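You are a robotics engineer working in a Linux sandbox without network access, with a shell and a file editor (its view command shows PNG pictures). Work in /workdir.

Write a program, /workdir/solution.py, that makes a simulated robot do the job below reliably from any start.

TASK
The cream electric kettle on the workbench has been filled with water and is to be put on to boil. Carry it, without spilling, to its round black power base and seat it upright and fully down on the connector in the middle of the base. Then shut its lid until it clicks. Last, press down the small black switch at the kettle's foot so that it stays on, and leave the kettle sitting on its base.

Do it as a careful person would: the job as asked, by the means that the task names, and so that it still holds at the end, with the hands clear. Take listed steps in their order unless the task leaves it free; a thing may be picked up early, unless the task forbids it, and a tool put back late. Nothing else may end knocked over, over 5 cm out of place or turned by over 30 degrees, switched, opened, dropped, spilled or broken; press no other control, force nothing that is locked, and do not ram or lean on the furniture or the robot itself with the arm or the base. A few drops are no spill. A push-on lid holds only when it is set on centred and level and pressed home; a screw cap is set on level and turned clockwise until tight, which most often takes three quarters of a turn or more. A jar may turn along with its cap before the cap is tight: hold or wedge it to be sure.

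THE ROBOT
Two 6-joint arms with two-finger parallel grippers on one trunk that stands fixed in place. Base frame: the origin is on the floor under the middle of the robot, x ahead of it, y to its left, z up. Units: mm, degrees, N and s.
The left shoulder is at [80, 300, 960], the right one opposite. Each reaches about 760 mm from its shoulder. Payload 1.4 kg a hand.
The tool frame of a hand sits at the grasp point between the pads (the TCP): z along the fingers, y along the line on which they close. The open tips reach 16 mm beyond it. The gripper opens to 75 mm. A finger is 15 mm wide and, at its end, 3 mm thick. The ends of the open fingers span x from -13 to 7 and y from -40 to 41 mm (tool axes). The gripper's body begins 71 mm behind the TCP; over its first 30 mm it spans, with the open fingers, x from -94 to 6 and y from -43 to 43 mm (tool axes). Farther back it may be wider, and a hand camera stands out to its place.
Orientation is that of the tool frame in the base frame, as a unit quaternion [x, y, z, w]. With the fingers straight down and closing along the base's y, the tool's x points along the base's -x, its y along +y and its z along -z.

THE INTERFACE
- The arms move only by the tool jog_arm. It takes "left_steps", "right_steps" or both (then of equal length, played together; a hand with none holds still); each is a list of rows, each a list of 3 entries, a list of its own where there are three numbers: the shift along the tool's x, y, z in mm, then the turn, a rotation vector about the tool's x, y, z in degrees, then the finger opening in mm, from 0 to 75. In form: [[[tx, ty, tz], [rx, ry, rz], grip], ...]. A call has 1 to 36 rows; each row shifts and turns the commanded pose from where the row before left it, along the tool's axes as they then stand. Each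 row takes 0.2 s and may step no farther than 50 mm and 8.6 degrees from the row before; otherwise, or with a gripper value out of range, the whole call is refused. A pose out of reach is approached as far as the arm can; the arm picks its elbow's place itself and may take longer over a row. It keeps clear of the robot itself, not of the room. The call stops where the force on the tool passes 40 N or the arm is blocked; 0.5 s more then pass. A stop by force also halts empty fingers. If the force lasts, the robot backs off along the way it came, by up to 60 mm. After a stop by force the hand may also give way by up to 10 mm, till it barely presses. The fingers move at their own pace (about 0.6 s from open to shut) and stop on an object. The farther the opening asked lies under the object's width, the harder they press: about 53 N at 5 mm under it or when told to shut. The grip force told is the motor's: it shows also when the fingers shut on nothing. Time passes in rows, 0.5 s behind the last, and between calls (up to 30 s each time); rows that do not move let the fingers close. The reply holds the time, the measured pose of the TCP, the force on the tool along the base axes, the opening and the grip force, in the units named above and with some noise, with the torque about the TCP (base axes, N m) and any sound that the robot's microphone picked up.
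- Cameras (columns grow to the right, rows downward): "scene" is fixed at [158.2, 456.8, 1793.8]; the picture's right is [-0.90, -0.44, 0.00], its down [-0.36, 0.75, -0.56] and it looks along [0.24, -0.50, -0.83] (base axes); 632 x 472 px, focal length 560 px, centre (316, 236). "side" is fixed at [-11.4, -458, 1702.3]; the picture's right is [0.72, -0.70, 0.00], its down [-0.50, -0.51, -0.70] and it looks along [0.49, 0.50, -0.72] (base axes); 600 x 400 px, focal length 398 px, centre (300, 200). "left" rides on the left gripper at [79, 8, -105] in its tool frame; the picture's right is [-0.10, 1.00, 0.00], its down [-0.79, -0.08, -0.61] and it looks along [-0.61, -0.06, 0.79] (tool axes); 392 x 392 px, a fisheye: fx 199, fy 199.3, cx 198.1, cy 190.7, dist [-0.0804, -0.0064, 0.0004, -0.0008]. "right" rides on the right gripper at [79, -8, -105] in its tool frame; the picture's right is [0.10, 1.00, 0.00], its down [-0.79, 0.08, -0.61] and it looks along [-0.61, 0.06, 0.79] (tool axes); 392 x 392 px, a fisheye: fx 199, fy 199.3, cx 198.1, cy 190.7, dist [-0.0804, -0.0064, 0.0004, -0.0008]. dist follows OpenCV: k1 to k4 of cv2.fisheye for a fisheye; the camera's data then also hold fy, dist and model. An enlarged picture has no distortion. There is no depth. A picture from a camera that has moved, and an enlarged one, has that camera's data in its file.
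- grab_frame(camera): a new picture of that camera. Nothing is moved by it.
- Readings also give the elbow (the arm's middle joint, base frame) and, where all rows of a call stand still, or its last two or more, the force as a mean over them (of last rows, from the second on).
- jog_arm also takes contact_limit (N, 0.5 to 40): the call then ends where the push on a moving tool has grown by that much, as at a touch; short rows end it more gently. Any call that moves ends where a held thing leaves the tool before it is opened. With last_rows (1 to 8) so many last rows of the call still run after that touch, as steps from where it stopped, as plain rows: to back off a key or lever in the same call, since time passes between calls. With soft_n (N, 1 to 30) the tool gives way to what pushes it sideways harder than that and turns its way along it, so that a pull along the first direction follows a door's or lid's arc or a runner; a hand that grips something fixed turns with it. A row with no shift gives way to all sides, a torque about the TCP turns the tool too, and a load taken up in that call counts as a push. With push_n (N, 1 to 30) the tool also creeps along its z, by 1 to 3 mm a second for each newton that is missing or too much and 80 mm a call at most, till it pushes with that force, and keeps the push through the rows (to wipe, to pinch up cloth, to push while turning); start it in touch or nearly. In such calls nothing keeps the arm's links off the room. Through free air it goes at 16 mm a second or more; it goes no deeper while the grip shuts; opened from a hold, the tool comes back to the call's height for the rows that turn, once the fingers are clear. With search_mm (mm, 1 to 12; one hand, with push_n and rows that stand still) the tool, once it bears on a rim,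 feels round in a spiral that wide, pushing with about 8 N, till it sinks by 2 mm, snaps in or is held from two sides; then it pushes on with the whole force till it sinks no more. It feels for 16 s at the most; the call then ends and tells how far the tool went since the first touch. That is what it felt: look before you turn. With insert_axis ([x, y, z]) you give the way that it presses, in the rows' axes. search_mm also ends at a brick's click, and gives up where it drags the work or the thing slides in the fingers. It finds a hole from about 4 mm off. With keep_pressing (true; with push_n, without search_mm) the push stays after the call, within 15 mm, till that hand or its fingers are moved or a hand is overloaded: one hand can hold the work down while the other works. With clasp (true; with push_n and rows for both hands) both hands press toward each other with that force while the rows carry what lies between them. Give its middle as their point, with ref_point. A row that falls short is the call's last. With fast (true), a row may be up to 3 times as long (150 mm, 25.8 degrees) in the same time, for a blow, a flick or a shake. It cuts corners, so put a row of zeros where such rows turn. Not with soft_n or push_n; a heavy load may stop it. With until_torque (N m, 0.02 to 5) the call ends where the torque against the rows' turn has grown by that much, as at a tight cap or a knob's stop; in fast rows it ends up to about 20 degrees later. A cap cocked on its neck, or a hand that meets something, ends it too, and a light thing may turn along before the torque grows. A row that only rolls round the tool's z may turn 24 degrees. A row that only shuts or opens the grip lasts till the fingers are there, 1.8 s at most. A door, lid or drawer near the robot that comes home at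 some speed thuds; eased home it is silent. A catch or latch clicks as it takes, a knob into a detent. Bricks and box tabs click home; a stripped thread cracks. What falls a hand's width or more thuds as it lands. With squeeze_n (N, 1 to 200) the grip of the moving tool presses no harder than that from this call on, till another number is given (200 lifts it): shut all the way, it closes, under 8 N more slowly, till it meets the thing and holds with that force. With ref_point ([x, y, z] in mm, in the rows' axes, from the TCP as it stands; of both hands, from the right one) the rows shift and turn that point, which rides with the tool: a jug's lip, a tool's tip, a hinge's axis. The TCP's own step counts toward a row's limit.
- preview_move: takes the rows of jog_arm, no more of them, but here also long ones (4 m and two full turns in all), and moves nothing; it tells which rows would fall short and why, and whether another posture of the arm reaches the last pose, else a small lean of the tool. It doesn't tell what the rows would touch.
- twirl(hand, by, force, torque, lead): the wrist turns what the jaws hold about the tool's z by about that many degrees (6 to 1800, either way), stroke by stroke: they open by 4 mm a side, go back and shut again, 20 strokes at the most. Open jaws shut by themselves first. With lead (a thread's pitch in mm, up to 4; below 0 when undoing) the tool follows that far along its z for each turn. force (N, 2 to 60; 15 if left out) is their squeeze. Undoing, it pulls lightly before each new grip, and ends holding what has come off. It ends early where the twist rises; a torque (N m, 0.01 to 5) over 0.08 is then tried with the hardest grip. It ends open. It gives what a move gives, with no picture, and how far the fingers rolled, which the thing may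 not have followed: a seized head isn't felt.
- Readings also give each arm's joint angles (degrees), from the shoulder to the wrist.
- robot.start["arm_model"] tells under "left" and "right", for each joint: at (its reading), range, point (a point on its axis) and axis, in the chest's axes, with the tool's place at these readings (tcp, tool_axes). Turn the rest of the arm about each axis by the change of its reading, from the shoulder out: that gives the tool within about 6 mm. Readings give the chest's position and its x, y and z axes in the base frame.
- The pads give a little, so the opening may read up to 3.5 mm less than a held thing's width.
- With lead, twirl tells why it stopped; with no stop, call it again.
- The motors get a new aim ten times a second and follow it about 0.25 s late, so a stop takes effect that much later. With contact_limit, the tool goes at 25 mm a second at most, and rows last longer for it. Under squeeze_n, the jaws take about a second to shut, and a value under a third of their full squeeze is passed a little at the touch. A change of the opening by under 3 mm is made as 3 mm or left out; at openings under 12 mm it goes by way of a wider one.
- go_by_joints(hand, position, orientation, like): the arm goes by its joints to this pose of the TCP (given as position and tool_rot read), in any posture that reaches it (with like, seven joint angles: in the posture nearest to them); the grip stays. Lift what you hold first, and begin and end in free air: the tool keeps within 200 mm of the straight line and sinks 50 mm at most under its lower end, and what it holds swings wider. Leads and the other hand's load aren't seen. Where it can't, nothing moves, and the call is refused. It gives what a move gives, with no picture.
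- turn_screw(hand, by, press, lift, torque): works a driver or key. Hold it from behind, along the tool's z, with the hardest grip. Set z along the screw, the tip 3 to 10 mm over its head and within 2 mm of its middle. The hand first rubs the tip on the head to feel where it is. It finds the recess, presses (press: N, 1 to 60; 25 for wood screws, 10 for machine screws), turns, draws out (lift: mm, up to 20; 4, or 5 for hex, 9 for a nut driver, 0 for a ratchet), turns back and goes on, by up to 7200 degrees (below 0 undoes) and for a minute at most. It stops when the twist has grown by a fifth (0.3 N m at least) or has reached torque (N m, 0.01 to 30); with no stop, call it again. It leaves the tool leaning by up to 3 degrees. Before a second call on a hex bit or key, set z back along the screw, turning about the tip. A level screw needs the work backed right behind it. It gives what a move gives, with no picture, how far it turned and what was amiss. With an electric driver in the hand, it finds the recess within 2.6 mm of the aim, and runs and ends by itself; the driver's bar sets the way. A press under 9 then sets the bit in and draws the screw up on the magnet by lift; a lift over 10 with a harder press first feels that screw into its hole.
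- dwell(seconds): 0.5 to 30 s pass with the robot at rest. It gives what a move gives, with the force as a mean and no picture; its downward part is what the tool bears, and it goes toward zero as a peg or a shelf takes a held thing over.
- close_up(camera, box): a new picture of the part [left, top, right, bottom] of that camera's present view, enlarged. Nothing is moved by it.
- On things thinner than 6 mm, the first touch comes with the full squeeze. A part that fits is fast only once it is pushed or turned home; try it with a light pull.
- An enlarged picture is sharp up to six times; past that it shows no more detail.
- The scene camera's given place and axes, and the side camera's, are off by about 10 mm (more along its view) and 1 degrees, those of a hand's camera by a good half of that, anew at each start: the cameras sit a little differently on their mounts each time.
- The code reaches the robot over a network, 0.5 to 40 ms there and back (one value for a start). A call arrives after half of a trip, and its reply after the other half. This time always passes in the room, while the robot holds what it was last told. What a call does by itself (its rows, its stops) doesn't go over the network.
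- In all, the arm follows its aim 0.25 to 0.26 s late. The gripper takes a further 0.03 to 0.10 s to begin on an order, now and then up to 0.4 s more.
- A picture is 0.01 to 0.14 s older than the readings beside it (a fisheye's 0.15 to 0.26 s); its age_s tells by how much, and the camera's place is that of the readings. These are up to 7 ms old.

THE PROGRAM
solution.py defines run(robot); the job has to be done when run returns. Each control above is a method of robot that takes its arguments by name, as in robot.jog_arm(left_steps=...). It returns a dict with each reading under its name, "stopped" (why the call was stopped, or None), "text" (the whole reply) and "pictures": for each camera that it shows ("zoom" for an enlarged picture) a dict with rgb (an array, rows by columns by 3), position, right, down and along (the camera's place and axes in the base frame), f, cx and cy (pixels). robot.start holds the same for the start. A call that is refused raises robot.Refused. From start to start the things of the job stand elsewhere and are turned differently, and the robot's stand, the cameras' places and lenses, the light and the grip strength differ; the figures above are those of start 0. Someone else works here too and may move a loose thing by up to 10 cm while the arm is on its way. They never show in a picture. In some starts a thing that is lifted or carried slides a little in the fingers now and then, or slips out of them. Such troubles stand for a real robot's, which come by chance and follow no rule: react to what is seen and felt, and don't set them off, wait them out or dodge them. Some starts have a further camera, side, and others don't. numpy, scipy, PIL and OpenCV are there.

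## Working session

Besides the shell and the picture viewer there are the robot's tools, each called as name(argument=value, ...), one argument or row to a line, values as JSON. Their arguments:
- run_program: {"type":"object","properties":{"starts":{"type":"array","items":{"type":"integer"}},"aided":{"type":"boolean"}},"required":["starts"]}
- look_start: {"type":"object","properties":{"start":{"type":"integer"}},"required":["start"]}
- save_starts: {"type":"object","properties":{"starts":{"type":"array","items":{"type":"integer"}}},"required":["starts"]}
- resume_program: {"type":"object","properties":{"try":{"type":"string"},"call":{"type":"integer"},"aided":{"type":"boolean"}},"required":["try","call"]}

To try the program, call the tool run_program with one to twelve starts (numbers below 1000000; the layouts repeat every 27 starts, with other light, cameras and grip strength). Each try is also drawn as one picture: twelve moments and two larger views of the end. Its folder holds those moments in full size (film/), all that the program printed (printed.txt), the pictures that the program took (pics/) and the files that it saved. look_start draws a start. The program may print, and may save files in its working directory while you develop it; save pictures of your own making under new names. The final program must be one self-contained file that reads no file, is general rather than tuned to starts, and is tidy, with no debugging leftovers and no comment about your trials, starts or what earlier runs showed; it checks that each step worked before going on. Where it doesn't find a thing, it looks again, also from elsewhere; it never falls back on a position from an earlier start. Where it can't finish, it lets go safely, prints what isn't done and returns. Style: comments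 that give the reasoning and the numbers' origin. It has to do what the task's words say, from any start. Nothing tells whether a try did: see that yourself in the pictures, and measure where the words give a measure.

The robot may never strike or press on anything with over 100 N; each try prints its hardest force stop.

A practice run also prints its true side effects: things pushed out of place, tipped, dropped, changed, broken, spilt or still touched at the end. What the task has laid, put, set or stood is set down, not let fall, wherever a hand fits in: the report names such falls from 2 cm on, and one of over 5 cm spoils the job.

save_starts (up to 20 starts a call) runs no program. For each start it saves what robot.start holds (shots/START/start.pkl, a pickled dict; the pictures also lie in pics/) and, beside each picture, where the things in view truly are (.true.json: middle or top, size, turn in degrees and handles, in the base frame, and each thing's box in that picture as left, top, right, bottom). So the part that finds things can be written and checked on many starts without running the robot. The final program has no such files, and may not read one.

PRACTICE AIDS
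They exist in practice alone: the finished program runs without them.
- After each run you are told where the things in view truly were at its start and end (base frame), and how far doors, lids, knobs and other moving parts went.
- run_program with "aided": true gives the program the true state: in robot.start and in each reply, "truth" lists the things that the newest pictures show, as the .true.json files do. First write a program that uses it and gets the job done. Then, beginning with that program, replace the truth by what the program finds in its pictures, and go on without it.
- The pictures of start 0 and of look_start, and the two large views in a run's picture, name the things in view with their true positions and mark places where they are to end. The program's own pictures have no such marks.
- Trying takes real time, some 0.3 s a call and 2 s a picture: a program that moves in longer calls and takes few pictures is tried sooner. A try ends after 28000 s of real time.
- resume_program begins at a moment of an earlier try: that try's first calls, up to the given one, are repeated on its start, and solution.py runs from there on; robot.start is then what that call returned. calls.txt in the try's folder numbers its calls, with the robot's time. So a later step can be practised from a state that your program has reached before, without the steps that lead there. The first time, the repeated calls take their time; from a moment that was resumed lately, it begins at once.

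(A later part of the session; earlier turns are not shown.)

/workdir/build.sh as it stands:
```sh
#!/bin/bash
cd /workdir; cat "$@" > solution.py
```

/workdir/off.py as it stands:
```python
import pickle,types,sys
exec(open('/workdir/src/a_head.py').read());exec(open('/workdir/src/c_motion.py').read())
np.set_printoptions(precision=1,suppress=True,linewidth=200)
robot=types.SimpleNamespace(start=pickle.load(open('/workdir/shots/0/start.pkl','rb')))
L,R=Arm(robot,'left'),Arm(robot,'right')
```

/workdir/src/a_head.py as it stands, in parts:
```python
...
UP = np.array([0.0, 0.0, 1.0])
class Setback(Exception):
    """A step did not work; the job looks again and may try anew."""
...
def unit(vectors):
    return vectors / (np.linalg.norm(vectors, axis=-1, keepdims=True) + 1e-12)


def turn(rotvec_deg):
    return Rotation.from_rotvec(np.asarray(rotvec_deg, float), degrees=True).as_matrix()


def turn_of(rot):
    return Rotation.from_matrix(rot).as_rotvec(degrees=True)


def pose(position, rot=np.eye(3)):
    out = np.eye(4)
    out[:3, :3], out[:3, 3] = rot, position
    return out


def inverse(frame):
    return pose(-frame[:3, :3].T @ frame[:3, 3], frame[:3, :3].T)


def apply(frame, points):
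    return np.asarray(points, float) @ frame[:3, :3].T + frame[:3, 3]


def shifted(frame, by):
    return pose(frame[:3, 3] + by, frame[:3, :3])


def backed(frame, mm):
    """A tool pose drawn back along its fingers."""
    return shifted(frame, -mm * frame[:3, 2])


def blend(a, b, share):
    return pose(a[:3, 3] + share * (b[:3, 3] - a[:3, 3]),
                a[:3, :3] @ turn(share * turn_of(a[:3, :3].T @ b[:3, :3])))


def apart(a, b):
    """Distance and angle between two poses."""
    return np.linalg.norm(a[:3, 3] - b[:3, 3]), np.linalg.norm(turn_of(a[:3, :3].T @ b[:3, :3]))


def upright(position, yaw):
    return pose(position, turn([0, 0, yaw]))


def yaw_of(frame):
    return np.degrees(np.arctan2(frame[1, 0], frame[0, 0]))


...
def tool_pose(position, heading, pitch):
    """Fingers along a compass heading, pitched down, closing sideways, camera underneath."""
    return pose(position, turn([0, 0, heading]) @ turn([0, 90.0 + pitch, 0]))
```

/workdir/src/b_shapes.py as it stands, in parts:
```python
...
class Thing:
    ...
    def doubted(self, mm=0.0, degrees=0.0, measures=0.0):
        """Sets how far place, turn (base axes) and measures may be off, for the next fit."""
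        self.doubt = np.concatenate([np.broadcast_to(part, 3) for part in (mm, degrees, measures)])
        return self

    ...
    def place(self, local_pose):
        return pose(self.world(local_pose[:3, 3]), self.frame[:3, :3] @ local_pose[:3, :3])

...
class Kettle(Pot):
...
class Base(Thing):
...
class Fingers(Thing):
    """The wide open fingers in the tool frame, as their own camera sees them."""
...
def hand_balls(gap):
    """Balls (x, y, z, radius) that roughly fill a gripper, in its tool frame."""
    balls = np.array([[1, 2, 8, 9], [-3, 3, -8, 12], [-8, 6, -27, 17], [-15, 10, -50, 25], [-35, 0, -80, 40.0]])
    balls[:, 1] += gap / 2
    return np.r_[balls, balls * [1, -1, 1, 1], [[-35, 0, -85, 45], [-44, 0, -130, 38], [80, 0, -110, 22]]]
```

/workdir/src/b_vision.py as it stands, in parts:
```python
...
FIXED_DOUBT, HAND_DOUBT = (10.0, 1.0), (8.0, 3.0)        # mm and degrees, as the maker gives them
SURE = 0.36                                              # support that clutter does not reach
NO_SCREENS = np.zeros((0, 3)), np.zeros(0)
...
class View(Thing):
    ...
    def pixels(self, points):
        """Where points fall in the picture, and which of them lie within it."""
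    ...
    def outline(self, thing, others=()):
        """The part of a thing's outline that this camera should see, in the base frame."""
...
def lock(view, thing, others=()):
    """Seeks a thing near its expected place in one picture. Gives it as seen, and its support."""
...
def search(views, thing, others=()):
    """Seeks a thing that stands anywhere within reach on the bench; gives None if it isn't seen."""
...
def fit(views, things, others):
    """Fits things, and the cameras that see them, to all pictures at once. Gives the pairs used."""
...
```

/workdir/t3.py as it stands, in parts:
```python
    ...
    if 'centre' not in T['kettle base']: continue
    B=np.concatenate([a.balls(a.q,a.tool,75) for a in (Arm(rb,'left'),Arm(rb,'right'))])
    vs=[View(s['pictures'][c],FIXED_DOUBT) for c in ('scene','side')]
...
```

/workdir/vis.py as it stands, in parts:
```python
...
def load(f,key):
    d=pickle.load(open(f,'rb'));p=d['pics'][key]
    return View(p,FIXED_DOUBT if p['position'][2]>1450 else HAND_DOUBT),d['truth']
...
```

```bash
cd /workdir && cat > src/c_motion.py <<'E'


# ---------------------------------------------------------------- the arms
# The joints are springs with friction. So each joint is aimed beyond its goal: by what the load
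# will bend it, and by what it was last found to trail in that direction.

JOINTS = [0, 1, 3, 4, 5, 6]                  # the model's third joint is a dummy
STIFFNESS = np.array([80, 80, 80, 10, 10, 10.0])        # N m / rad, from sag against read force
FRICTION = np.array([0.25, 0.8, 0.7, 0.5, 0.35, 0.35])  # degrees by which a joint trails its aim
MOST_LEAD = np.array([1.2, 4, 3, 6, 3, 5.0])            # more than this means it leans on something
ELBOW_UP = np.array([0, 30, 90, 0, 90, 0.0])
NO_LOAD = np.zeros(3)


class Arm:
    """Poses are true ones, as far as known: readings put right by what the hand's camera saw."""

    def __init__(self, robot, side):
        self.robot, self.side = robot, side
        self.sign = 1 if side == "left" else -1
        model = robot.start["arm_model"][side]
        chest = np.array(robot.start["chest position"])
        self.zero = np.array(model["at"])[JOINTS]
        self.limits = np.array(model["range"])[JOINTS].T
        self.points = np.array(model["point"])[JOINTS] + chest
        self.axes = unit(np.array(model["axis"])[JOINTS])
        self.rest = pose(np.array(model["tcp"]) + chest,
                         Rotation.from_matrix(np.array(model["tool_axes"]).T).as_matrix())
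        self.shift, self.twist = np.zeros(3), np.eye(3)
        self.read(robot.start)
        self.command = self.reading
        self.mount = inverse(self.reading) @ View(robot.start["pictures"][side], HAND_DOUBT).frame
        self.grip, self.heard = 75.0, ""
        self.unload()

    def unload(self):
        self.force, self.force_at = NO_LOAD, np.zeros(3)
        self.lead = np.zeros(6)
        self.breakaway = np.array([-FRICTION, FRICTION])

    def read(self, reply):
        self.reading = pose(reply[self.side + "_position"],
                            Rotation.from_quat(reply[self.side + "_tool_rot"]).as_matrix())
        self.gap = reply[self.side + "_finger_gap"]
        self.q = self.solve(self.tool, np.array(reply[self.side + "_joint angles"])[JOINTS])[0]

    def true(self, reading):
        return pose(reading[:3, 3] + self.shift, reading[:3, :3] @ self.twist)

    @property
    def tool(self):
        return self.true(self.reading)

    def seen_at(self, tool):
        self.shift, self.twist = tool[:3, 3] - self.reading[:3, 3], self.reading[:3, :3].T @ tool[:3, :3]

    def chain(self, q):
        """The tool's pose as it would read, joint points and joint axes at joint angles q."""
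        rots = turn(self.axes * (q - self.zero)[:, None])
        rot, shift = np.eye(3), np.zeros(3)
        points, axes = np.empty((6, 3)), np.empty((6, 3))
        for i in range(6):
            points[i], axes[i] = rot @ self.points[i] + shift, rot @ self.axes[i]
            rot = rot @ rots[i]
            shift = points[i] - rot @ self.points[i]
        return pose(shift, rot) @ self.rest, points, axes

    def solve(self, goal, q):
        """Joint angles for a tool pose, and whether they reach it."""
        q = np.array(q, float)
        for _ in range(25):
            reading, points, axes = self.chain(q)
            tool = self.true(reading)
            miss = np.r_[goal[:3, 3] - tool[:3, 3],
                         200 * np.radians(turn_of(goal[:3, :3] @ tool[:3, :3].T))]
            if np.linalg.norm(miss) < 0.05:
                break
            jac = np.vstack([np.cross(axes, reading[:3, 3] - points).T, 200 * axes.T])
            step = np.degrees(np.linalg.solve(jac.T @ jac + 30 * np.eye(6), jac.T @ miss))
            q = np.clip(q + step * min(1.0, 25 / (np.abs(step).max() + 1e-9)), *self.limits)
        return q, np.linalg.norm(miss) < 1.0

    def yielding(self, q, force, at):
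        """Degrees by which each joint's aim must lead for the tool to exert a force at a point."""
        reading, points, axes = self.chain(q)
        lever = (apply(self.true(reading), at) - self.shift - points) / 1000
        return np.degrees(np.sum(axes * np.cross(lever, force), 1) / STIFFNESS)

    def room(self, goal, force=NO_LOAD, at=np.zeros(3)):
        """Degrees left to the nearest joint limit at a pose, below zero if out of reach."""
        q, reached = self.solve(goal, ELBOW_UP)
        if not reached:
            return -1.0
        both = np.array([q, q + self.yielding(q, force, at)])
        return float(np.minimum(both - self.limits[0], self.limits[1] - both).min())

    def balls(self, q=None):
        """Balls (x, y, z, radius) that roughly fill the arm and its hand."""
        reading, joints, _ = self.chain(self.q if q is None else q)
        links = np.concatenate([np.linspace(a, b, 7) for a, b in zip(joints[1:4], joints[2:5])])
        hand = hand_balls(self.gap)
        return np.r_[np.c_[links + self.shift, np.full(len(links), 42)],
                     np.c_[apply(self.true(reading), hand[:, :3]), hand[:, 3]]]

    def send(self, commands, still=1):
        rows = []
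        for goal in commands:
            mm, degrees = apart(self.command, goal)
            start, parts = self.command, int(max(mm / 45, degrees / 8)) + 1
            for part in range(1, parts + 1):
                to = blend(start, goal, part / parts)
                step = inverse(self.command) @ to
                rows.append([step[:3, 3].tolist(), turn_of(step[:3, :3]).tolist(), self.grip])
                self.command = to
        rows += [[[0, 0, 0], [0, 0, 0], self.grip]] * still
        self.heard = ""
        for first in range(0, len(rows), 36):
            reply = self.robot.jog_arm(**{self.side + "_steps": rows[first:first + 36]})
            self.read(reply)
            self.heard += reply["text"]
            DEBUG(self, reply)
            if reply["stopped"]:
                self.command = self.reading
                self.unload()
                raise Setback(f"{self.side} arm {reply['stopped']}")

    def track(self, path, force=None, free=True):
        """Leads the joints through a list of angles, a row each, while the force ramps to a new one.

        Only in free air does a joint's trailing tell of its friction.
        """
        force = self.force if force is None else np.asarray(force, float)
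        commands, last, way = [], self.q, np.zeros(6)
        for i, q in enumerate(path):
            if free:
                moving = np.abs(q - last) > 0.08
                way = np.where(moving, np.sign(q - last), way)
                last = np.where(moving, q, last)
                self.lead = np.select([way > 0, way < 0], self.breakaway[::-1], self.lead)
            now = self.force + (force - self.force) * (i + 1) / len(path)
            aim = np.clip(q + self.yielding(q, now, self.force_at) + self.lead,
                          self.limits[0] + 0.5, self.limits[1] - 0.5)
            commands.append(self.chain(aim)[0])
        self.force = force
        DEBUG_TRACK(self, way, aim, path[-1])
        self.send(commands)
        if free:
            trail = np.clip(aim - self.q - self.yielding(self.q, force, self.force_at), -MOST_LEAD, MOST_LEAD)
            low, high = self.breakaway
            self.breakaway = np.array([
                np.select([way < 0, way > 0], [trail, np.clip(low, trail - 3 * FRICTION, trail - FRICTION)], low),
                np.select([way > 0, way < 0], [trail, np.clip(high, trail + FRICTION, trail + 3 * FRICTION)], high)])

    def follow(self, poses, **options):
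        path, q = [], self.q
        for goal in poses:
            q = self.solve(goal, q)[0]
            mm, degrees = apart(self.true(self.chain(q)[0]), goal)
            if mm > 8 or degrees > 4:
                raise Setback(f"the {self.side} arm cannot reach {goal[:3, 3].round()}")
            path.append(q)
        self.track(path, **options)

    def line(self, goal, mm=25.0, degrees=6.0, rows=1, **options):
        """Straight to a pose, by so many mm and degrees a row, easing in and out."""
        far, angle = apart(self.tool, goal)
        rows = max(rows, int(1.3 * max(far / mm, angle / degrees)) + 1)
        self.follow([blend(self.tool, goal, share) for share in eased(rows)], **options)

    def settle(self, goal, mm=1.5, degrees=1.0, tries=3):
        for _ in range(tries):
            far, angle = apart(self.tool, goal)
            if far < mm and angle < degrees:
                break
            self.line(goal, mm=10, degrees=2.5)

    def set_grip(self, opening):
        self.grip = float(opening)
        self.send([], still=3)


def eased(rows):
    share = np.arange(1, rows + 1) / rows
    return share - 0.6 * np.sin(2 * np.pi * share) / (2 * np.pi)
E
cat > src/d_eyes.py <<'E'


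# ---------------------------------------------------------------- keeping track of the things

BENCH_GUESS = 860.0                          # the robot's stand varies by 1 cm; the fit finds the rest


class Watch:
    """Takes pictures and keeps the places of the kettle, its base and the hands up to date."""

    def __init__(self, robot, arms):
        self.robot, self.arms = robot, arms
        self.fixed = {name: View(picture, FIXED_DOUBT)
                      for name, picture in robot.start["pictures"].items() if name in ("scene", "side")}
        self.kettle, self.base = Kettle(pose(BENCH_GUESS * UP)), Base(pose(BENCH_GUESS * UP))
        self.surveyed = False

    def screened(self, view, own=None):
        """Tells a view what the arms hide from it."""
        balls = np.concatenate([arm.balls() + [0, 0, 0, 3 if arm is own else 12] for arm in self.arms])
        view.screens = apply(inverse(view.frame), balls[:, :3]), balls[:, 3]
        return view

    def hand_view(self, arm):
        picture = self.robot.grab_frame(camera=arm.side)["pictures"][arm.side]
        return self.screened(View(picture, HAND_DOUBT, frame=arm.tool @ arm.mount), arm)

    def fixed_views(self, things=()):
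        """Whole pictures of the fixed cameras or, of those that see them, enlarged ones of things."""
        views = {}
        for name, whole in self.fixed.items():
            if things:
                points = np.concatenate([whole.outline(thing).points for thing in things])
                if len(points) < 20:
                    continue
                at = whole.pixels(points)[0]
                margin = 45 * whole.picture["f"] / np.linalg.norm(points[0] - whole.frame[:3, 3])
                box = np.clip([at.min(0) - margin, at.max(0) + margin], 0, whole.tones.shape[1::-1])
                picture = self.robot.close_up(camera=name, box=box.astype(int).ravel().tolist())["pictures"]["zoom"]
            else:
                picture = self.robot.grab_frame(camera=name)["pictures"][name]
            doubt = (3.0, 0.15) if self.surveyed else FIXED_DOUBT
            views[name] = self.screened(View(picture, doubt, frame=whole.frame))
        return views

    def find_mount(self, arm):
        """How a hand's camera sits on its mount shows in where it sees the open fingers."""
        view = self.hand_view(arm).doubted(5.0, 0.6)
        view.screens = NO_SCREENS
        fingers, support = lock(view, Fingers(arm.tool))
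        DEBUG_MOUNT(arm, view, fingers, support)
        if support > SURE:
            arm.mount = inverse(fingers.frame) @ view.frame

    def look(self, things, arms, fixed=True):
        """Fits things near where they are expected. Gives, for each, the cameras that saw it."""
        views = {arm: self.hand_view(arm) for arm in arms} | (self.fixed_views(things) if fixed else {})
        DEBUG_BEFORE(self, views, things)
        pairs = fit(list(views.values()), things, [self.kettle, self.base])
        for camera, view in views.items():
            if any(view is used for used, _ in pairs):
                if camera in arms:
                    camera.seen_at(view.frame @ inverse(camera.mount))
                elif not self.surveyed:
                    self.fixed[camera].frame = view.frame
        DEBUG_LOOK(self, views, things, pairs)
        return [[camera for camera, view in views.items() if (view, thing) in pairs] for thing in things]

    def seek(self, things, arms):
        """Searches the whole bench for things that stand on it."""
        views = [*map(self.hand_view, arms), *self.fixed_views().values()]
        for thing in things:
            others = [self.kettle] if thing is self.base else []
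            found = search(views, thing.at(pose(self.base.frame[2, 3] * UP)), others)
            if found is None:
                raise Setback(f"the {type(thing).__name__.lower()} is nowhere to be seen")
            thing.frame = found.frame

    def survey(self):
        """Finds both things, their size, the bench's height and where the cameras really are."""
        both = [self.kettle, self.base]
        self.seek(both, self.arms)
        self.kettle.doubted([20, 20, 8], [0, 0, 8], [0 if self.surveyed else 1.5, 3, 0])
        self.base.doubted([20, 20, 8])
        if not all(self.look(both, self.arms)):
            raise Setback("the kettle or its base was not seen again")
        self.base.measures[0] = self.kettle.measures[0]          # they are made for each other
        self.surveyed = True
E
cat > aid.py <<'E'
np.set_printoptions(precision=1,suppress=True,linewidth=200)
import pickle,time
LOG=[];TRUTH={};VERB=[1];NLOOK=[0];NOW=[0]
def upd(r):
    for t in r.get('truth') or []:
        if 'centre' in t: TRUTH[t['name']]=t
def true_kettle(T=None):
    T=T or TRUTH
    k=T['kettle'];M=[[31,0,98],[124.5,0,113]];P=[k['centre'],k['handles'][0]]
    if 'kettle lid' in T: M.append([61,0,198.5]);P.append(T['kettle lid']['pivot'])
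    if 'kettle switch' in T: M.append([36.3,-62.9,22]);P.append(T['kettle switch']['pivot'])
    M=np.array(M,float);P=np.array(P,float)
    R=Rotation.align_vectors(P-P.mean(0),M-M.mean(0))[0].as_matrix()
    return pose(P.mean(0)-R@M.mean(0),R)
def true_base(T=None):
    b=(T or TRUTH)['kettle base'];return pose([*b['centre'][:2],b['foot_top_z'][0]])
def kstr(K,B): return f"{(K[:3,3]-B[:3,3]).round(1)} yaw {yaw_of(K):.0f} ax {np.degrees(K[:2,2])}"
def tstr():
    if 'kettle' not in TRUTH or 'kettle base' not in TRUTH: return ''
    return f"| TRUE K-B {kstr(true_kettle(),true_base())} B {true_base()[:3,3]} lid {TRUTH.get('kettle lid',{}).get('now')} sw {TRUTH.get('kettle switch',{}).get('now')}"
def DEBUG_TRACK(a,way,aim,want): a.dbg=dict(way=way,aim=aim,want=want,before=a.q)
def DEBUG(a,r):
    upd(r);NOW[0]=r['t']
    extra=[l for l in r['text'].splitlines() if not l.startswith(('t:','left_','right_','chest','right joints','left joints'))]
    if hasattr(a,'dbg'):
        trail=a.dbg['aim']-a.q-a.yielding(a.q,a.force,a.force_at)
        w=a.chain(a.dbg['want'])[0]
        print(f"  . {r['t']} {a.side[0]} p {a.tool[:3,3].round()} e {a.reading[:3,3]-w[:3,3]} {turn_of(a.reading[:3,:3]@w[:3,:3].T)} W {a.force[2]:.0f} F {r[a.side+'_contact_force'][2]} tr {trail} gap {a.gap}/{r[a.side+'_finger_force']:.0f}",tstr(),*extra)
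def DEBUG_SEARCH(w): print('  search',[(round(float(e),1),f.frame[:2,3].round().tolist()) for e,f in w])
def DEBUG_MOUNT(arm,view,f,s): print('  mount',arm.side,round(s,2),(inverse(f.frame)@view.frame)[:3,3])
def pack(b): return (type(b).__name__,b.frame.copy(),b.measures.copy(),b.doubt.copy())
def DEBUG_BEFORE(w,views,things):
    w.dbg=dict(views={getattr(c,'side',c):dict(picture=v.picture,frame=v.frame,doubt=v.doubt,screens=v.screens) for c,v in views.items()},kettle=pack(w.kettle),base=pack(w.base),things=[type(t).__name__ for t in things],truth=dict(TRUTH));w.t0=time.process_time()
def DEBUG_LOOK(w,views,things,pairs):
    NLOOK[0]+=1;w.dbg.update(after=dict(kettle=pack(w.kettle),base=pack(w.base),views={getattr(c,'side',c):v.frame for c,v in views.items()}))
    pickle.dump(w.dbg,open(f'look{NLOOK[0]:02d}.pkl','wb'))
    o=[w.kettle,w.base]
    s=' '.join(getattr(c,'side',c)[:2]+':'+'/'.join((f'{v.support(t,o)[0]:.2f}'[1:] if (v,t) in pairs else '-') for t in things) for c,v in views.items())
    print(f"  L{NLOOK[0]} {time.process_time()-w.t0:.1f}s {s} K-B {kstr(w.kettle.frame,w.base.frame)} B {w.base.frame[:3,3].round()} m {w.kettle.measures}",*[f'{c.side[0]} {c.shift.round()} {turn_of(c.twist)}' for c in views if hasattr(c,'side')][:1],tstr())
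E
cat > grip_job.py <<'E'
COM=np.array([6,0,75.])
def run(robot):
    upd(robot.start)
    arms=L,R=Arm(robot,'left'),Arm(robot,'right');w=Watch(robot,arms);K=w.kettle
    for a in arms:
        a.line(shifted(a.tool,[-20,0,110]))
        a.line(tool_pose([330,a.sign*280,1180],-a.sign*30,38));w.find_mount(a)
    w.survey();a=L
    for n,(pitch,depth,h) in enumerate(((5,38,112),(5,28,112),(5,48,110),(20,25,105),(5,20,112))):
        print('VARIANT',pitch,depth,h)
        G=backed(tool_pose([124.5,0,h],90,pitch)@upright([0,0,0],2.9),-depth)
        a.grip=52.
        if n==0: a.line(shifted(backed(K.place(G),150),[0,0,50]))
        for back in (110,depth+45,0) if n==0 else (depth+45,0):
            w.look([K.doubted([6,6,1],[0,0,4])],[a],fixed=back>100)
            a.settle(backed(K.place(G),back))
        w.look([K.doubted([3,3,1],[0,0,2])],[a],fixed=False);print('off',(inverse(K.place(G))@a.tool)[:3,3],turn_of((inverse(K.place(G))@a.tool)[:3,:3]))
        a.lead*=0;a.follow([a.tool],free=False);a.set_grip(0)
        def held(tag):
            w.look([K.doubted(8,4)],[a,R]);H=inverse(K.place(G))@a.tool;print('HELD',tag,H[:3,3],turn_of(H[:3,:3]),a.gap);return inverse(a.tool)@K.frame
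        k0=upright(K.frame[:3,3],yaw_of(K.frame));H=held('shut');a.force_at=apply(H,COM)
        a.follow([a.tool]*10,force=[0,0,14],free=False)
        a.breakaway=a.breakaway*1.5
        for dz in (40,40,70,30,60):
            a.settle(shifted(k0,[0,0,dz])@inverse(H),3,1.5);K.frame=a.tool@H
            if dz in (40,60): H=held(dz)
        a.line(shifted(k0,[0,0,-3])@inverse(H),mm=6,degrees=2);a.lead*=0
        a.follow([a.tool]*10,force=NO_LOAD,free=False);a.unload();a.set_grip(52)
        a.line(backed(a.tool,depth+60),mm=15);K.frame=k0
E
sed -i 's/a.balls(a.q,a.tool,75)/a.balls()/' t3.py; sed -i "s#exec(open('/workdir/src/a_head.py').read());#[exec(open(f'/workdir/src/{f}.py').read(),globals()) for f in ('a_head','b_shapes','b_vision')];#" off.py
./build.sh src/a_head.py src/b_shapes.py src/b_vision.py src/c_motion.py src/d_eyes.py aid.py grip_job.py; python3 -c "
exec(open('solution.py').read())
G=tool_pose([124.5,0,110],90,0)@upright([0,0,0],2.9);print(G.round(3).tolist())"
```

```text
[[-0.051, -0.999, 0.0, 124.5], [0.0, 0.0, 1.0, 0.0], [-0.999, 0.051, 0.0, 110.0], [0.0, 0.0, 0.0, 1.0]]
```

```bash
cd /workdir && sed -i 's/upright(\[0,0,0\],2.9)/upright([0,0,0],-3.0)/' grip_job.py && ./build.sh src/a_head.py src/b_shapes.py src/b_vision.py src/c_motion.py src/d_eyes.py aid.py grip_job.py && cat > fake.py <<'E'
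"""Dry run for crashes: replays saved pictures, the arm goes where it is told."""
import sys,pickle,numpy as np,os
from scipy.spatial.transform import Rotation
G={};exec(open('/workdir/solution.py').read(),G);os.makedirs('/tmp/fk',exist_ok=True);os.chdir('/tmp/fk')
class R:
    class Refused(Exception): pass
    def __init__(s,i):
        s.start=pickle.load(open(f'/workdir/shots/{i}/start.pkl','rb'));s.now=dict(s.start);s.now['text']=''
    def jog_arm(s,**k):
        for side in ('left','right'):
            for t,r,g in k.get(side+'_steps',[]):
                M=Rotation.from_quat(s.now[side+'_tool_rot']);s.now[side+'_position']=np.array(s.now[side+'_position'])+M.apply(t);s.now[side+'_tool_rot']=(M*Rotation.from_rotvec(r,degrees=True)).as_quat();s.now[side+'_finger_gap']=g
        return dict(s.now)
    def grab_frame(s,camera): return dict(s.now)
    def close_up(s,camera,box): return dict(s.now,pictures=dict(zoom=s.start['pictures'][camera]))
G['run'](R(int(sys.argv[1])))
E
python3 fake.py 0 2>&1 | cut -c1-200 | (head -14; echo ...; tail -5)
```

```text
  . 0.0 l p [ 379.  302. 1002.] e [-0.1 -0.   7.1] [ 0. -1. -0.] W 0 F -0.4 tr [-0.  0. -0.  0. -0.  0.] gap 75.0/0 
  . 0.0 l p [ 332.  281. 1181.] e [1.7 0.7 1.5] [ 0.1 -0.7 -0.2] W 0 F -0.4 tr [ 0.  0. -0.  0.  0. -0.] gap 75.0/0 
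  mount left 0.71 [  87.4    6.3 -112.7]
  . 0.0 r p [ 286. -303. 1000.] e [ 0.1 -0.   5.8] [-0. -1. -0.] W 0 F -0.2 tr [-0.  0. -0.  0. -0.  0.] gap 75.0/0 
  . 0.0 r p [ 332. -281. 1181.] e [ 1.7 -0.7  1.4] [-0.1 -0.7  0.2] W 0 F -0.2 tr [-0.  0. -0.  0.  0. -0.] gap 75.0/0 
  mount right 0.57 [ 74.1 -10.6 -89.6]
  search [(7.5, [514.0, 88.0]), (7.4, [514.0, 96.0]), (0.1, [458.0, -256.0])]
  search [(3.1, [586.0, -192.0]), (0.5, [338.0, -96.0]), (0.3, [802.0, -400.0]), (0.2, [530.0, 176.0]), (0.1, [690.0, 256.0])]
  L1 1.1s le:-/- ri:-/- sc:.61/.66 si:.59/- K-B [-74.  277.3   0.9] yaw -85 ax [0. 0.] B [ 589. -187.  860.] m [99.8 80.9  0. ] l [0. 0. 0.] [0. 0. 0.] 
VARIANT 5 38 112
  . 0.0 l p [ 414.  -45. 1026.] e [-1.1 -1.4 -6.1] [0.7 0.3 0.1] W 0 F -0.4 tr [-0.  0.  0. -0. -0. -0.] gap 52.0/0 
  L2 0.6s le:- sc:.63 si:.58 K-B [-74.1 277.4   0.9] yaw -85 ax [0. 0.] B [ 589. -187.  860.] m [99.8 80.9  0. ] l [0. 0. 0.] [0. 0. 0.] 
  . 0.0 l p [455. -37. 974.] e [ 0.   2.9 -4.5] [ 0.5  0.4 -0.1] W 0 F -0.4 tr [-0.  0. -0.  0. -0. -0.] gap 52.0/0 
  . 0.0 l p [455. -43. 983.] e [-0.1 -2.9  4.5] [-0.6 -0.4  0.1] W 0 F -0.4 tr [-0.  0. -0. -0. -0. -0.] gap 52.0/0 
...
HELD 60 [-3.2  0.4  2.8] [-0.3 -0.3 -0.1] 0.0
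  . 0.0 l p [546. -22. 961.] e [-2.9  9.  -9. ] [5.3 1.3 0.8] W 14 F -0.4 tr [-0.   4.4  2.7  4.6 -2.4  9.8] gap 0.0/0 
  . 0.0 l p [546. -22. 961.] e [ 0. -0. -0.] [-0. -0. -0.] W 0 F -0.4 tr [-0.  0. -0.  0. -0.  0.] gap 0.0/0 
  . 0.0 l p [546. -22. 961.] e [ 0. -0. -0.] [-0. -0. -0.] W 0 F -0.4 tr [-0.  0. -0.  0. -0.  0.] gap 52.0/0 
  . 0.0 l p [464. -29. 970.] e [-3.5  1.8  1.3] [0.  0.1 0.1] W 0 F -0.4 tr [-0.  0. -0.  0. -0. -0.] gap 52.0/0 
```

run_program(
  starts=[9],
  aided=true,
)

```text
start 9: the program ran to its end; ended at 222 s after 217 calls; force stops 0; side effects: none; picture: runs/014_start9/film.png
truly, at the start (base frame, mm): kettle middle [562.0, 42.0, 967.0], turned -93.0 degrees; kettle base top [586.0, -195.0, 885.0], turned 172.0 degrees; kettle lid middle [561.0, 20.0, 1125.0], turned to 81.9 degrees (shut 0.0, open 82.0); kettle switch middle [464.0, 22.0, 891.0], turned to -0.0 degrees (shut 0.0, open 14.0); plastic sheet middle [508.0, 286.0, 870.0], turned -93.0 degrees; blister mould middle [514.0, 431.0, 872.0], turned -93.0 degrees; scenery drawer middle [588.0, 202.0, 733.0], slid to 0.0 (shut 0.0, open 330.0); vacuum former power switch middle [660.0, 369.0, 910.0], turned to -12.0 degrees (shut -12.0, open 12.0); radio volume knob middle [492.0, -506.0, 924.0], turned to 0.0 degrees (shut 0.0, open 270.0); radio middle [546.0, -457.0, 965.0], turned -93.0 degrees; tea drawer middle [564.0, -327.0, 733.0], slid to 0.0 (shut 0.0, open 330.0); kettle base middle [586.0, -195.0, 880.0], turned -8.0 degrees; radio tuning knob middle [490.0, -553.0, 924.0], turned to 0.0 degrees (shut 0.0, open 270.0); filament spool middle [532.0, 595.0, 901.0], turned 117.0 degrees; vacuum former middle [768.0, 274.0, 915.0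], turned -93.0 degrees; vacuum former lid middle [780.0, 274.0, 981.0], turned to -0.0 degrees (shut 0.0, open 100.0)
truly, at the end (base frame, mm): kettle middle [566.0, 42.0, 967.0], turned -88.0 degrees; kettle base top [586.0, -195.0, 885.0], turned 172.0 degrees; kettle lid middle [568.0, 20.0, 1125.0], turned to 81.9 degrees (shut 0.0, open 82.0); kettle switch middle [471.0, 14.0, 891.0], turned to 0.0 degrees (shut 0.0, open 14.0); kettle base middle [586.0, -195.0, 880.0], turned -8.0 degrees; plastic sheet middle [508.0, 286.0, 870.0], turned -93.0 degrees; scenery drawer middle [588.0, 202.0, 733.0], slid to 0.0 (shut 0.0, open 330.0); radio middle [546.0, -457.0, 965.0], turned -93.0 degrees; tea drawer middle [564.0, -327.0, 733.0], slid to 0.0 (shut 0.0, open 330.0); radio volume knob middle [492.0, -506.0, 924.0], turned to 0.0 degrees (shut 0.0, open 270.0); battery charger volts knob middle [703.0, -381.0, 947.0], turned to 0.0 degrees (shut 0.0, open 270.0); battery charger power button middle [709.0, -377.0, 899.0], slid to -0.0 (shut 0.0, open 2.0); radio tuning knob middle [490.0, -553.0, 924.0], turned to 0.0 degrees (shut 0.0, open 270.0); vacuum former middle [768.0, 274.0, 915.0], turned -93.0 degrees; vacuum former lid middle [780.0, 274.0, 981.0], turned to -0.0 degrees (shut 0.0, open 100.0)
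truly, parts that move: kettle lid turns from 0 (shut) to 82 (open) degrees: 81.9 at the start, 81.8 to 81.9 on the way, 81.9 at the end; kettle switch turns from 0 (shut) to 14 (open) degrees: -0 at the start, -0 to -0 on the way, 0 at the end; scenery drawer slides from 0 (shut) to 330 (open) mm: 0 at the start, 0 to 0 on the way, 0 at the end; vacuum former power switch turns from -12 (shut) to 12 (open) degrees: -12 at the start, -12 to -12 on the way, -12 at the end; radio volume knob turns from 0 (shut) to 270 (open) degrees: 0 at the start, 0 to 0 on the way, 0 at the end; tea drawer slides from 0 (shut) to 330 (open) mm: 0 at the start, 0 to 0 on the way, 0 at the end; radio tuning knob turns from 0 (shut) to 270 (open) degrees: 0 at the start, 0 to 0 on the way, 0 at the end; vacuum former lid turns from 0 (shut) to 100 (open) degrees: -0 at the start, -0 to -0 on the way, -0 at the end
 [ 0.3 -0. ] B [ 592. -201.  861.] m [100.2  82.1   0. ] l [-10. -10.   1.] [ 1.8 -2.6 -1.9] | TRUE K-B [-21.6 263.4  36.8] yaw -88 ax [0.3 0.5] B [ 586. -195.  869.] lid 81.9 sw 0.0
HELD 40 [-2.2  1.1 -2.8] [ 0.3 -0.1 -0.6] 19.9
  . 206.2 l p [ 595.  -53. 1045.] e [0.5 2.5 1.7] [ 0.1 -0.2  0.2] W 14 F -16.7 tr [-0.1 -0.8 -1.5  0.6 -0.5  0.6] gap 19.9/59 | TRUE K-B [-21.  266.7  70. ] yaw -87 ax [-0.   0.3] B [ 586. -195.  869.] lid 81.9 sw 0.0
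  . 207.1 l p [ 594.  -58. 1046.] e [-0.7 -1.9  2.8] [ 0.1 -0.  -0.4] W 14 F -14.4 tr [ 0.1  1.2 -0.9  0.1 -1.3  1.4] gap 19.9/59 | TRUE K-B [-19.6 265.5  72. ] yaw -88 ax [-0.3  0.4] B [ 586. -195.  869.] lid 81.9 sw 0.0
  . 208.0 l p [ 595.  -54. 1045.] e [0.7 1.7 1.8] [ 0.1 -0.2  0.4] W 14 F -10.3 tr [-0.1  1.1  0.4 -0.6 -0.8  1.6] gap 19.9/59 | TRUE K-B [-21.2 266.2  70.8] yaw -87 ax [-0.   0.5] B [ 586. -195.  869.] lid 81.9 sw 0.0
  . 209.9 l p [ 595.  -55. 1004.] e [0.3 1.2 0.8] [ 0.1 -0.1  0.2] W 14 F -10.8 tr [-0.1  1.2  0.3 -0.5 -1.4  1.7] gap 19.9/59 | TRUE K-B [-21.2 266.2  29.8] yaw -87 ax [-0.   0.5] B [ 586. -195.  869.] lid 81.9 sw 0.0
  . 211.5 l p [ 597.  -56. 1033.] e [ 2.2  0.1 -0.5] [-0.4 -0.2  0.3] W 14 F -15.8 tr [-0.  -1.2 -0.4  0.3 -1.5  1.4] gap 19.9/59 | TRUE K-B [-18.8 263.7  57. ] yaw -87 ax [-0.4  0.9] B [ 586. -195.  869.] lid 81.9 sw 0.0
  L37 0.6s le:.55 ri:.52 sc:.61 si:.56 K-B [-17.6 266.3  57.7] yaw -87 ax [-0.3  0.4] B [ 592. -201.  861.] m [100.2  82.1   0. ] l [-12. -11.   1.] [ 1.7 -2.8 -1.7] | TRUE K-B [-18.8 263.7  57. ] yaw -87 ax [-0.4  0.9] B [ 586. -195.  869.] lid 81.9 sw 0.0
HELD 60 [-1.9  1.  -3.9] [ 0.2 -0.2 -0.4] 19.9
  . 215.8 l p [593. -58. 975.] e [-1.  -1.4  4.5] [-0.  -0.1 -0.4] W 14 F -10.0 tr [ 0.1  1.7  0.4 -0.8 -1.2  0.8] gap 19.9/59 | TRUE K-B [-20.2 267.2   0.8] yaw -87 ax [-0.   0.5] B [ 586. -195.  869.] lid 81.9 sw 0.0
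  . 218.5 l p [592. -58. 970.] e [-0.9 -0.4 -5.2] [ 0.6  0.8 -0.4] W 0 F 0.0 tr [-0.  -0.2 -0.  -0.8  0.4 -0.1] gap 19.9/60 | TRUE K-B [-20.5 268.6   0.4] yaw -88 ax [-0.2 -0.4] B [ 586. -195.  869.] lid 81.9 sw 0.0
  . 220.2 l p [592. -58. 970.] e [-1.  -0.8 -5.4] [ 0.6  0.8 -0.5] W 0 F -0.2 tr [-0.  -0.2 -0.1 -0.7  0.5 -0. ] gap 52.1/0 | TRUE K-B [-20.5 268.6   0.4] yaw -88 ax [-0.2 -0.4] B [ 586. -195.  869.] lid 81.9 sw 0.0
  . 222.4 l p [511. -59. 973.] e [-1.2  1.  -3.7] [0.3 0.2 0.2] W 0 F -1.7 tr [ 0.2 -1.   0.3 -0.2  0.   0.3] gap 52.1/0 | TRUE K-B [-20.5 268.6   0.4] yaw -88 ax [-0.2 -0.4] B [ 586. -195.  869.] lid 81.9 sw 0.0
```

```bash
cd /workdir && grep -E "^(VAR|HELD|off|  mount|  search)" runs/014_start9/printed.txt; sed -n '9,42p' runs/014_start9/printed.txt | sed 's/B \[ 586.*//; s/B \[ 592[^]]*\]//' | cut -c1-220
```

```text
  mount left 0.62 [  86.7    5.6 -105.4]
  mount right 0.62 [  83.    -8.2 -103.1]
  search [(13.2, [538.0, 72.0]), (13.3, [562.0, 48.0]), (13.3, [570.0, 88.0]), (12.6, [586.0, 104.0]), (12.4, [610.0, 120.0])]
  search [(7.3, [586.0, -176.0]), (9.1, [562.0, -192.0]), (6.6, [570.0, -136.0]), (8.4, [562.0, -176.0]), (9.7, [594.0, -208.0])]
VARIANT 5 38 112
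off [ -0.6  -2.1 -17. ] [ 3.8  0.2 -0.1]
HELD shut [  2.6  -1.2 -26.3] [10.5  1.   0.8] 20.3
HELD 40 [  2.1  -1.4 -26. ] [10.4  0.7  0.7] 20.6
HELD 40 [  2.3  -1.3 -26.1] [10.1  0.7  0.8] 20.6
HELD 60 [  2.   -1.4 -26. ] [9.8 0.1 0.8] 20.6
VARIANT 5 28 112
off [ 5.2 -1.2 -6.6] [1.3 0.9 0.6]
HELD shut [  6.4  -0.3 -10.5] [3.4 0.9 0.3] 19.9
HELD 40 [ 6.4  0.3 -9.9] [3.  1.3 0.2] 19.9
HELD 40 [ 5.7  0.4 -9.6] [ 3.2  1.2 -0.3] 19.9
HELD 60 [ 5.7  0.2 -9.8] [ 3.4  1.2 -0.3] 19.9
VARIANT 5 48 110
off [  0.3  -4.9 -21. ] [ 1.6 -1.   0.8]
HELD shut [  6.4  -2.  -37.4] [12.4  0.9  1.6] 20.6
HELD 40 [  5.   -1.8 -36.5] [12.   0.6  0.6] 20.6
HELD 40 [  5.3  -2.  -35.8] [11.7  0.7  0.9] 20.6
HELD 60 [  5.2  -1.9 -35.6] [11.6  0.7  0.9] 20.6
VARIANT 20 25 105
off [  3.4   2.4 -12.7] [-0.  -0.3  0.8]
HELD shut [ 11.5   2.1 -30.7] [11.3  0.4  3.6] 22.8
HELD 40 [  9.9   1.3 -29.6] [8.3 2.7 4.1] 23.1
HELD 40 [ 10.    1.1 -29. ] [8.  2.6 4.2] 23.1
HELD 60 [  9.8   1.  -28.7] [7.9 2.5 4.1] 23.1
VARIANT 5 20 112
off [-0.7 -4.  -3.9] [ 0.5 -0.2  0.3]
HELD shut [-1.   0.5 -4.4] [ 0.3 -0.2  0.2] 19.9
HELD 40 [-1.9  1.1 -3.2] [ 0.3  0.2 -0.5] 19.9
HELD 40 [-2.2  1.1 -2.8] [ 0.3 -0.1 -0.6] 19.9
HELD 60 [-1.9  1.  -3.9] [ 0.2 -0.2 -0.4] 19.9
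  L1 1.0s le:.60/.62 ri:.55/.63 sc:.55/.49 si:.57/.49 K-B [-21.7 269.   -0.6] yaw -93 ax [-0. -0.]  m [100.2  82.1   0. ] l [-1.  5.  7.] [-1.2 -2.6  0.3] | TRUE K-B [-22.2 267.8  -0.1] yaw -93 ax [-0.1 -0. ] 
VARIANT 5 38 112
  . 26.9 l p [ 453.  -51. 1032.] e [ 1.  -0.6 -0.4] [ 0.2 -0.   0. ] W 0 F 2.9 tr [ 0.3  0.5 -0.2 -0.3  0.3  0. ] gap 52.1/0 | TRUE K-B [-22.2 267.8  -0.1] yaw -93 ax [-0.1 -0. ] 
  L2 0.5s le:.59 sc:.54 si:.59 K-B [-21.  270.4  -0.5] yaw -93 ax [-0. -0.]  m [100.2  82.1   0. ] l [-9. -2.  3.] [ 0.7 -2.5 -2.3] | TRUE K-B [-22.2 267.8  -0.1] yaw -93 ax [-0.1 -0. ] 
  . 30.0 l p [492. -52. 980.] e [-0.4 -1.2  0.2] [-0.3  0.2 -0.2] W 0 F 0.9 tr [-0.2  0.6 -0.1 -0.6 -0.2 -0.3] gap 52.1/0 | TRUE K-B [-22.2 267.8  -0.1] yaw -93 ax [-0.1 -0. ] 
  L3 0.2s le:.54 K-B [-20.9 271.   -0.5] yaw -93 ax [-0. -0.]  m [100.2  82.1   0. ] l [-10.  -4.   4.] [ 1.1 -3.1 -2.3] | TRUE K-B [-22.2 267.8  -0.1] yaw -93 ax [-0.1 -0. ] 
  . 31.7 l p [518. -50. 975.] e [-0.8  1.3 -2.1] [0.6 0.3 0.1] W 0 F 0.3 tr [-0.3  0.6 -0.3  0.2 -0.3 -0.1] gap 52.1/0 | TRUE K-B [-22.2 267.8  -0.1] yaw -93 ax [-0.1 -0. ] 
  . 32.6 l p [519. -51. 978.] e [0.3 0.2 0.8] [-0.4 -0.2  0.2] W 0 F 0.4 tr [-0.2  0.6 -0.3 -0.3 -0.5  0.2] gap 52.1/0 | TRUE K-B [-22.2 267.8  -0.1] yaw -93 ax [-0.1 -0. ] 
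  L4 0.1s le:.56 K-B [-20.9 270.8  -0.5] yaw -93 ax [-0. -0.]  m [100.2  82.1   0. ] l [-10.  -4.   4.] [ 1.2 -3.1 -2.1] | TRUE K-B [-22.2 267.8  -0.1] yaw -93 ax [-0.1 -0. ] 
  . 35.8 l p [596. -64. 971.] e [-6.3 -7.3  1. ] [-0.2 -0.  -0.7] W 0 F 0.4 tr [-1.1  0.9 -0.8  0.3 -0.6 -0.4] gap 52.1/0 | TRUE K-B [-20.7 263.1   0.3] yaw -87 ax [-0.  -0.3] 
  . 36.9 l p [600. -62. 969.] e [-2.3 -5.2 -0.5] [ 0.1  0.  -1. ] W 0 F 0.3 tr [-1.5  0.9 -0.8  0.5  0.  -0.2] gap 51.8/0 | TRUE K-B [-18.2 261.4   0.4] yaw -85 ax [-0.3 -0.2] 
  . 37.8 l p [601. -59. 969.] e [-1.4 -2.6 -0.6] [ 0.   0.3 -0.6] W 0 F -0.3 tr [-1.3  1.  -0.7  0.1  0.9  0. ] gap 51.8/0 | TRUE K-B [-18.7 261.6   0.2] yaw -85 ax [ 0.  -0.3] 
  L5 0.1s le:.56 K-B [-19.6 270.4  -0.5] yaw -91 ax [-0. -0.]  m [100.2  82.1   0. ] l [-20.  -2.   7.] [ 2.4 -3.4 -2.4] | TRUE K-B [-18.7 261.6   0.2] yaw -85 ax [ 0.  -0.3] 
off [ -0.6  -2.1 -17. ] [ 3.8  0.2 -0.1]
  . 38.9 l p [590. -59. 972.] e [-0.7 -1.3  0. ] [-0.  -0.  -0.2] W 0 F 0.6 tr [-0.1 -0.   0.   0.   0.   0. ] gap 52.1/0 | TRUE K-B [-18.7 261.6   0.2] yaw -85 ax [ 0.  -0.3] 
  . 40.2 l p [590. -58. 972.] e [-0.6 -0.7  0.1] [-0.2 -0.1  0.1] W 0 F 0.0 tr [-0.1 -0.  -0.1  0.2 -0.2 -0.2] gap 20.3/59 | TRUE K-B [-18.9 261.1  -0. ] yaw -85 ax [ 0.  -0.1] 
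  L6 0.6s le:.56 ri:.57 sc:.53 si:.56 K-B [-18.5 263.6   0.2] yaw -85 ax [-0.  -0.2]  m [100.2  82.1   0. ] l [-15.  -6.   5.] [ 3.4 -2.8 -1.7] | TRUE K-B [-18.9 261.1  -0. ] yaw -85 ax [ 0.  -0.1] 
HELD shut [  2.6  -1.2 -26.3] [10.5  1.   0.8] 20.3
  . 43.6 l p [596. -59. 973.] e [0.6 2.9 3.4] [ 0.6 -0.5  0.5] W 14 F -12.3 tr [ 0.1  0.3 -0.2  0.3 -0.5  0.9] gap 20.6/59 | TRUE K-B [-18.6 262.9   0.8] yaw -85 ax [-0.1 -0.6] 
  . 45.6 l p [ 593.  -38. 1004.] e [11.9 18.7 -5.3] [ 1.2 -0.4  2.5] W 14 F -14.0 tr [-0.1 -1.2  0.8  1.1 -1.   0.9] gap 20.6/59 | TRUE K-B [-13.  286.4  33.1] yaw -88 ax [ 0.1 -1.3] 
  . 46.9 l p [ 581.  -56. 1009.] e [-0.2  0.2 -0.5] [ 0.4 -0.1 -0.2] W 14 F -17.3 tr [ 0.1 -1.2 -1.4  1.2 -0.8  1.7] gap 20.6/59 | TRUE K-B [-18.6 270.   37. ] yaw -91 ax [ 0.2 -0.6] 
  L7 0.5s le:.54 ri:.54 sc:.56 si:.55 K-B [-18.5 271.   37. ] yaw -91 ax [ 0.3 -0.5]  m [100.2  82.1   0. ] l [-13.  -7.   2.] [ 3.3 -2.7 -1.6] | TRUE K-B [-18.6 270.   37. ] yaw -91 ax [ 0.2 -0.6] 
HELD 40 [  2.1  -1.4 -26. ] [10.4  0.7  0.7] 20.6
  . 48.5 l p [ 582.  -55. 1009.] e [ 0.   1.6 -1.5] [-0.1  0.1  0.6] W 14 F -14.2 tr [ 0.1 -1.3  0.6 -0.4 -0.6  1.4] gap 20.6/59 | TRUE K-B [-21.1 271.   37.7] yaw -90 ax [ 0.1 -0.3] 
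  L8 0.5s le:.54 ri:.52 sc:.57 si:.56 K-B [-20.  272.1  37.5] yaw -90 ax [-0.  -0.2]  m [100.2  82.1   0. ] l [-12.  -7.   1.] [ 3.  -2.8 -1.3] | TRUE K-B [-21.1 271.   37.7] yaw -90 ax [ 0.1 -0.3] 
HELD 40 [  2.3  -1.3 -26.1] [10.1  0.7  0.8] 20.6
  . 50.9 l p [ 583.  -56. 1045.] e [1.1 0.7 4.7] [-0.3 -0.3  0.4] W 14 F -16.5 tr [ 0.2 -1.2 -0.8  0.8 -1.2  1.4] gap 20.6/59 | TRUE K-B [-20.2 269.   74. ] yaw -90 ax [-0.2  0.2] 
  . 51.8 l p [ 582.  -56. 1043.] e [0.6 1.  3.2] [-0.4 -0.3 -0.1] W 14 F -9.6 tr [ 0.3 -0.9  0.4  0.1 -0.8  1.4] gap 20.6/59 | TRUE K-B [-20.1 267.5  71.9] yaw -91 ax [-0.1  0.4] 
  . 52.7 l p [ 581.  -56. 1042.] e [-0.3  0.5  1.5] [-0.2  0.1  0.2] W 14 F -13.1 tr [ 0.1  1.3 -0.7  0.4 -0.5  1.2] gap 20.6/58 | TRUE K-B [-21.5 268.8  71. ] yaw -91 ax [0.1 0.4] 
  . 54.7 l p [582. -57. 998.] e [ 0.1 -0.3 -2.2] [ 0.3  0.5 -0. ] W 14 F -10.2 tr [ 0.1  1.1  0.8 -1.  -1.   0.8] gap 20.6/59 | TRUE K-B [-21.7 268.8  29. ] yaw -91 ax [ 0.5 -0.2] 
  . 56.4 l p [ 582.  -57. 1031.] e [ 0.4 -0.3  1.4] [-0.4 -0.2 -0.2] W 14 F -16.7 tr [ 0.2 -1.  -0.8  1.  -0.6  0.7] gap 20.6/59 | TRUE K-B [-20.3 267.9  60.1] yaw -91 ax [-0.2  0.3] 
  L9 0.6s le:.57 ri:.53 sc:.62 si:.57 K-B [-19.3 269.9  61.1] yaw -91 ax [-0.2  0.1]  m [100.2  82.1   0. ] l [-12.  -7.   2.] [ 2.5 -3.2 -0.9] | TRUE K-B [-20.3 267.9  60.1] yaw -91 ax [-0.2  0.3] 
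HELD 60 [  2.   -1.4 -26. ] [9.8 0.1 0.8] 20.6
  . 60.8 l p [581. -58. 971.] e [-1.  -0.9  3.6] [ 0.2 -0.  -0.2] W 14 F -9.1 tr [-0.   1.5  0.9 -1.1 -0.9  1.6] gap 20.6/59 | TRUE K-B [-20.6 267.8   0.3] yaw -91 ax [-0.2  0.3] 
```

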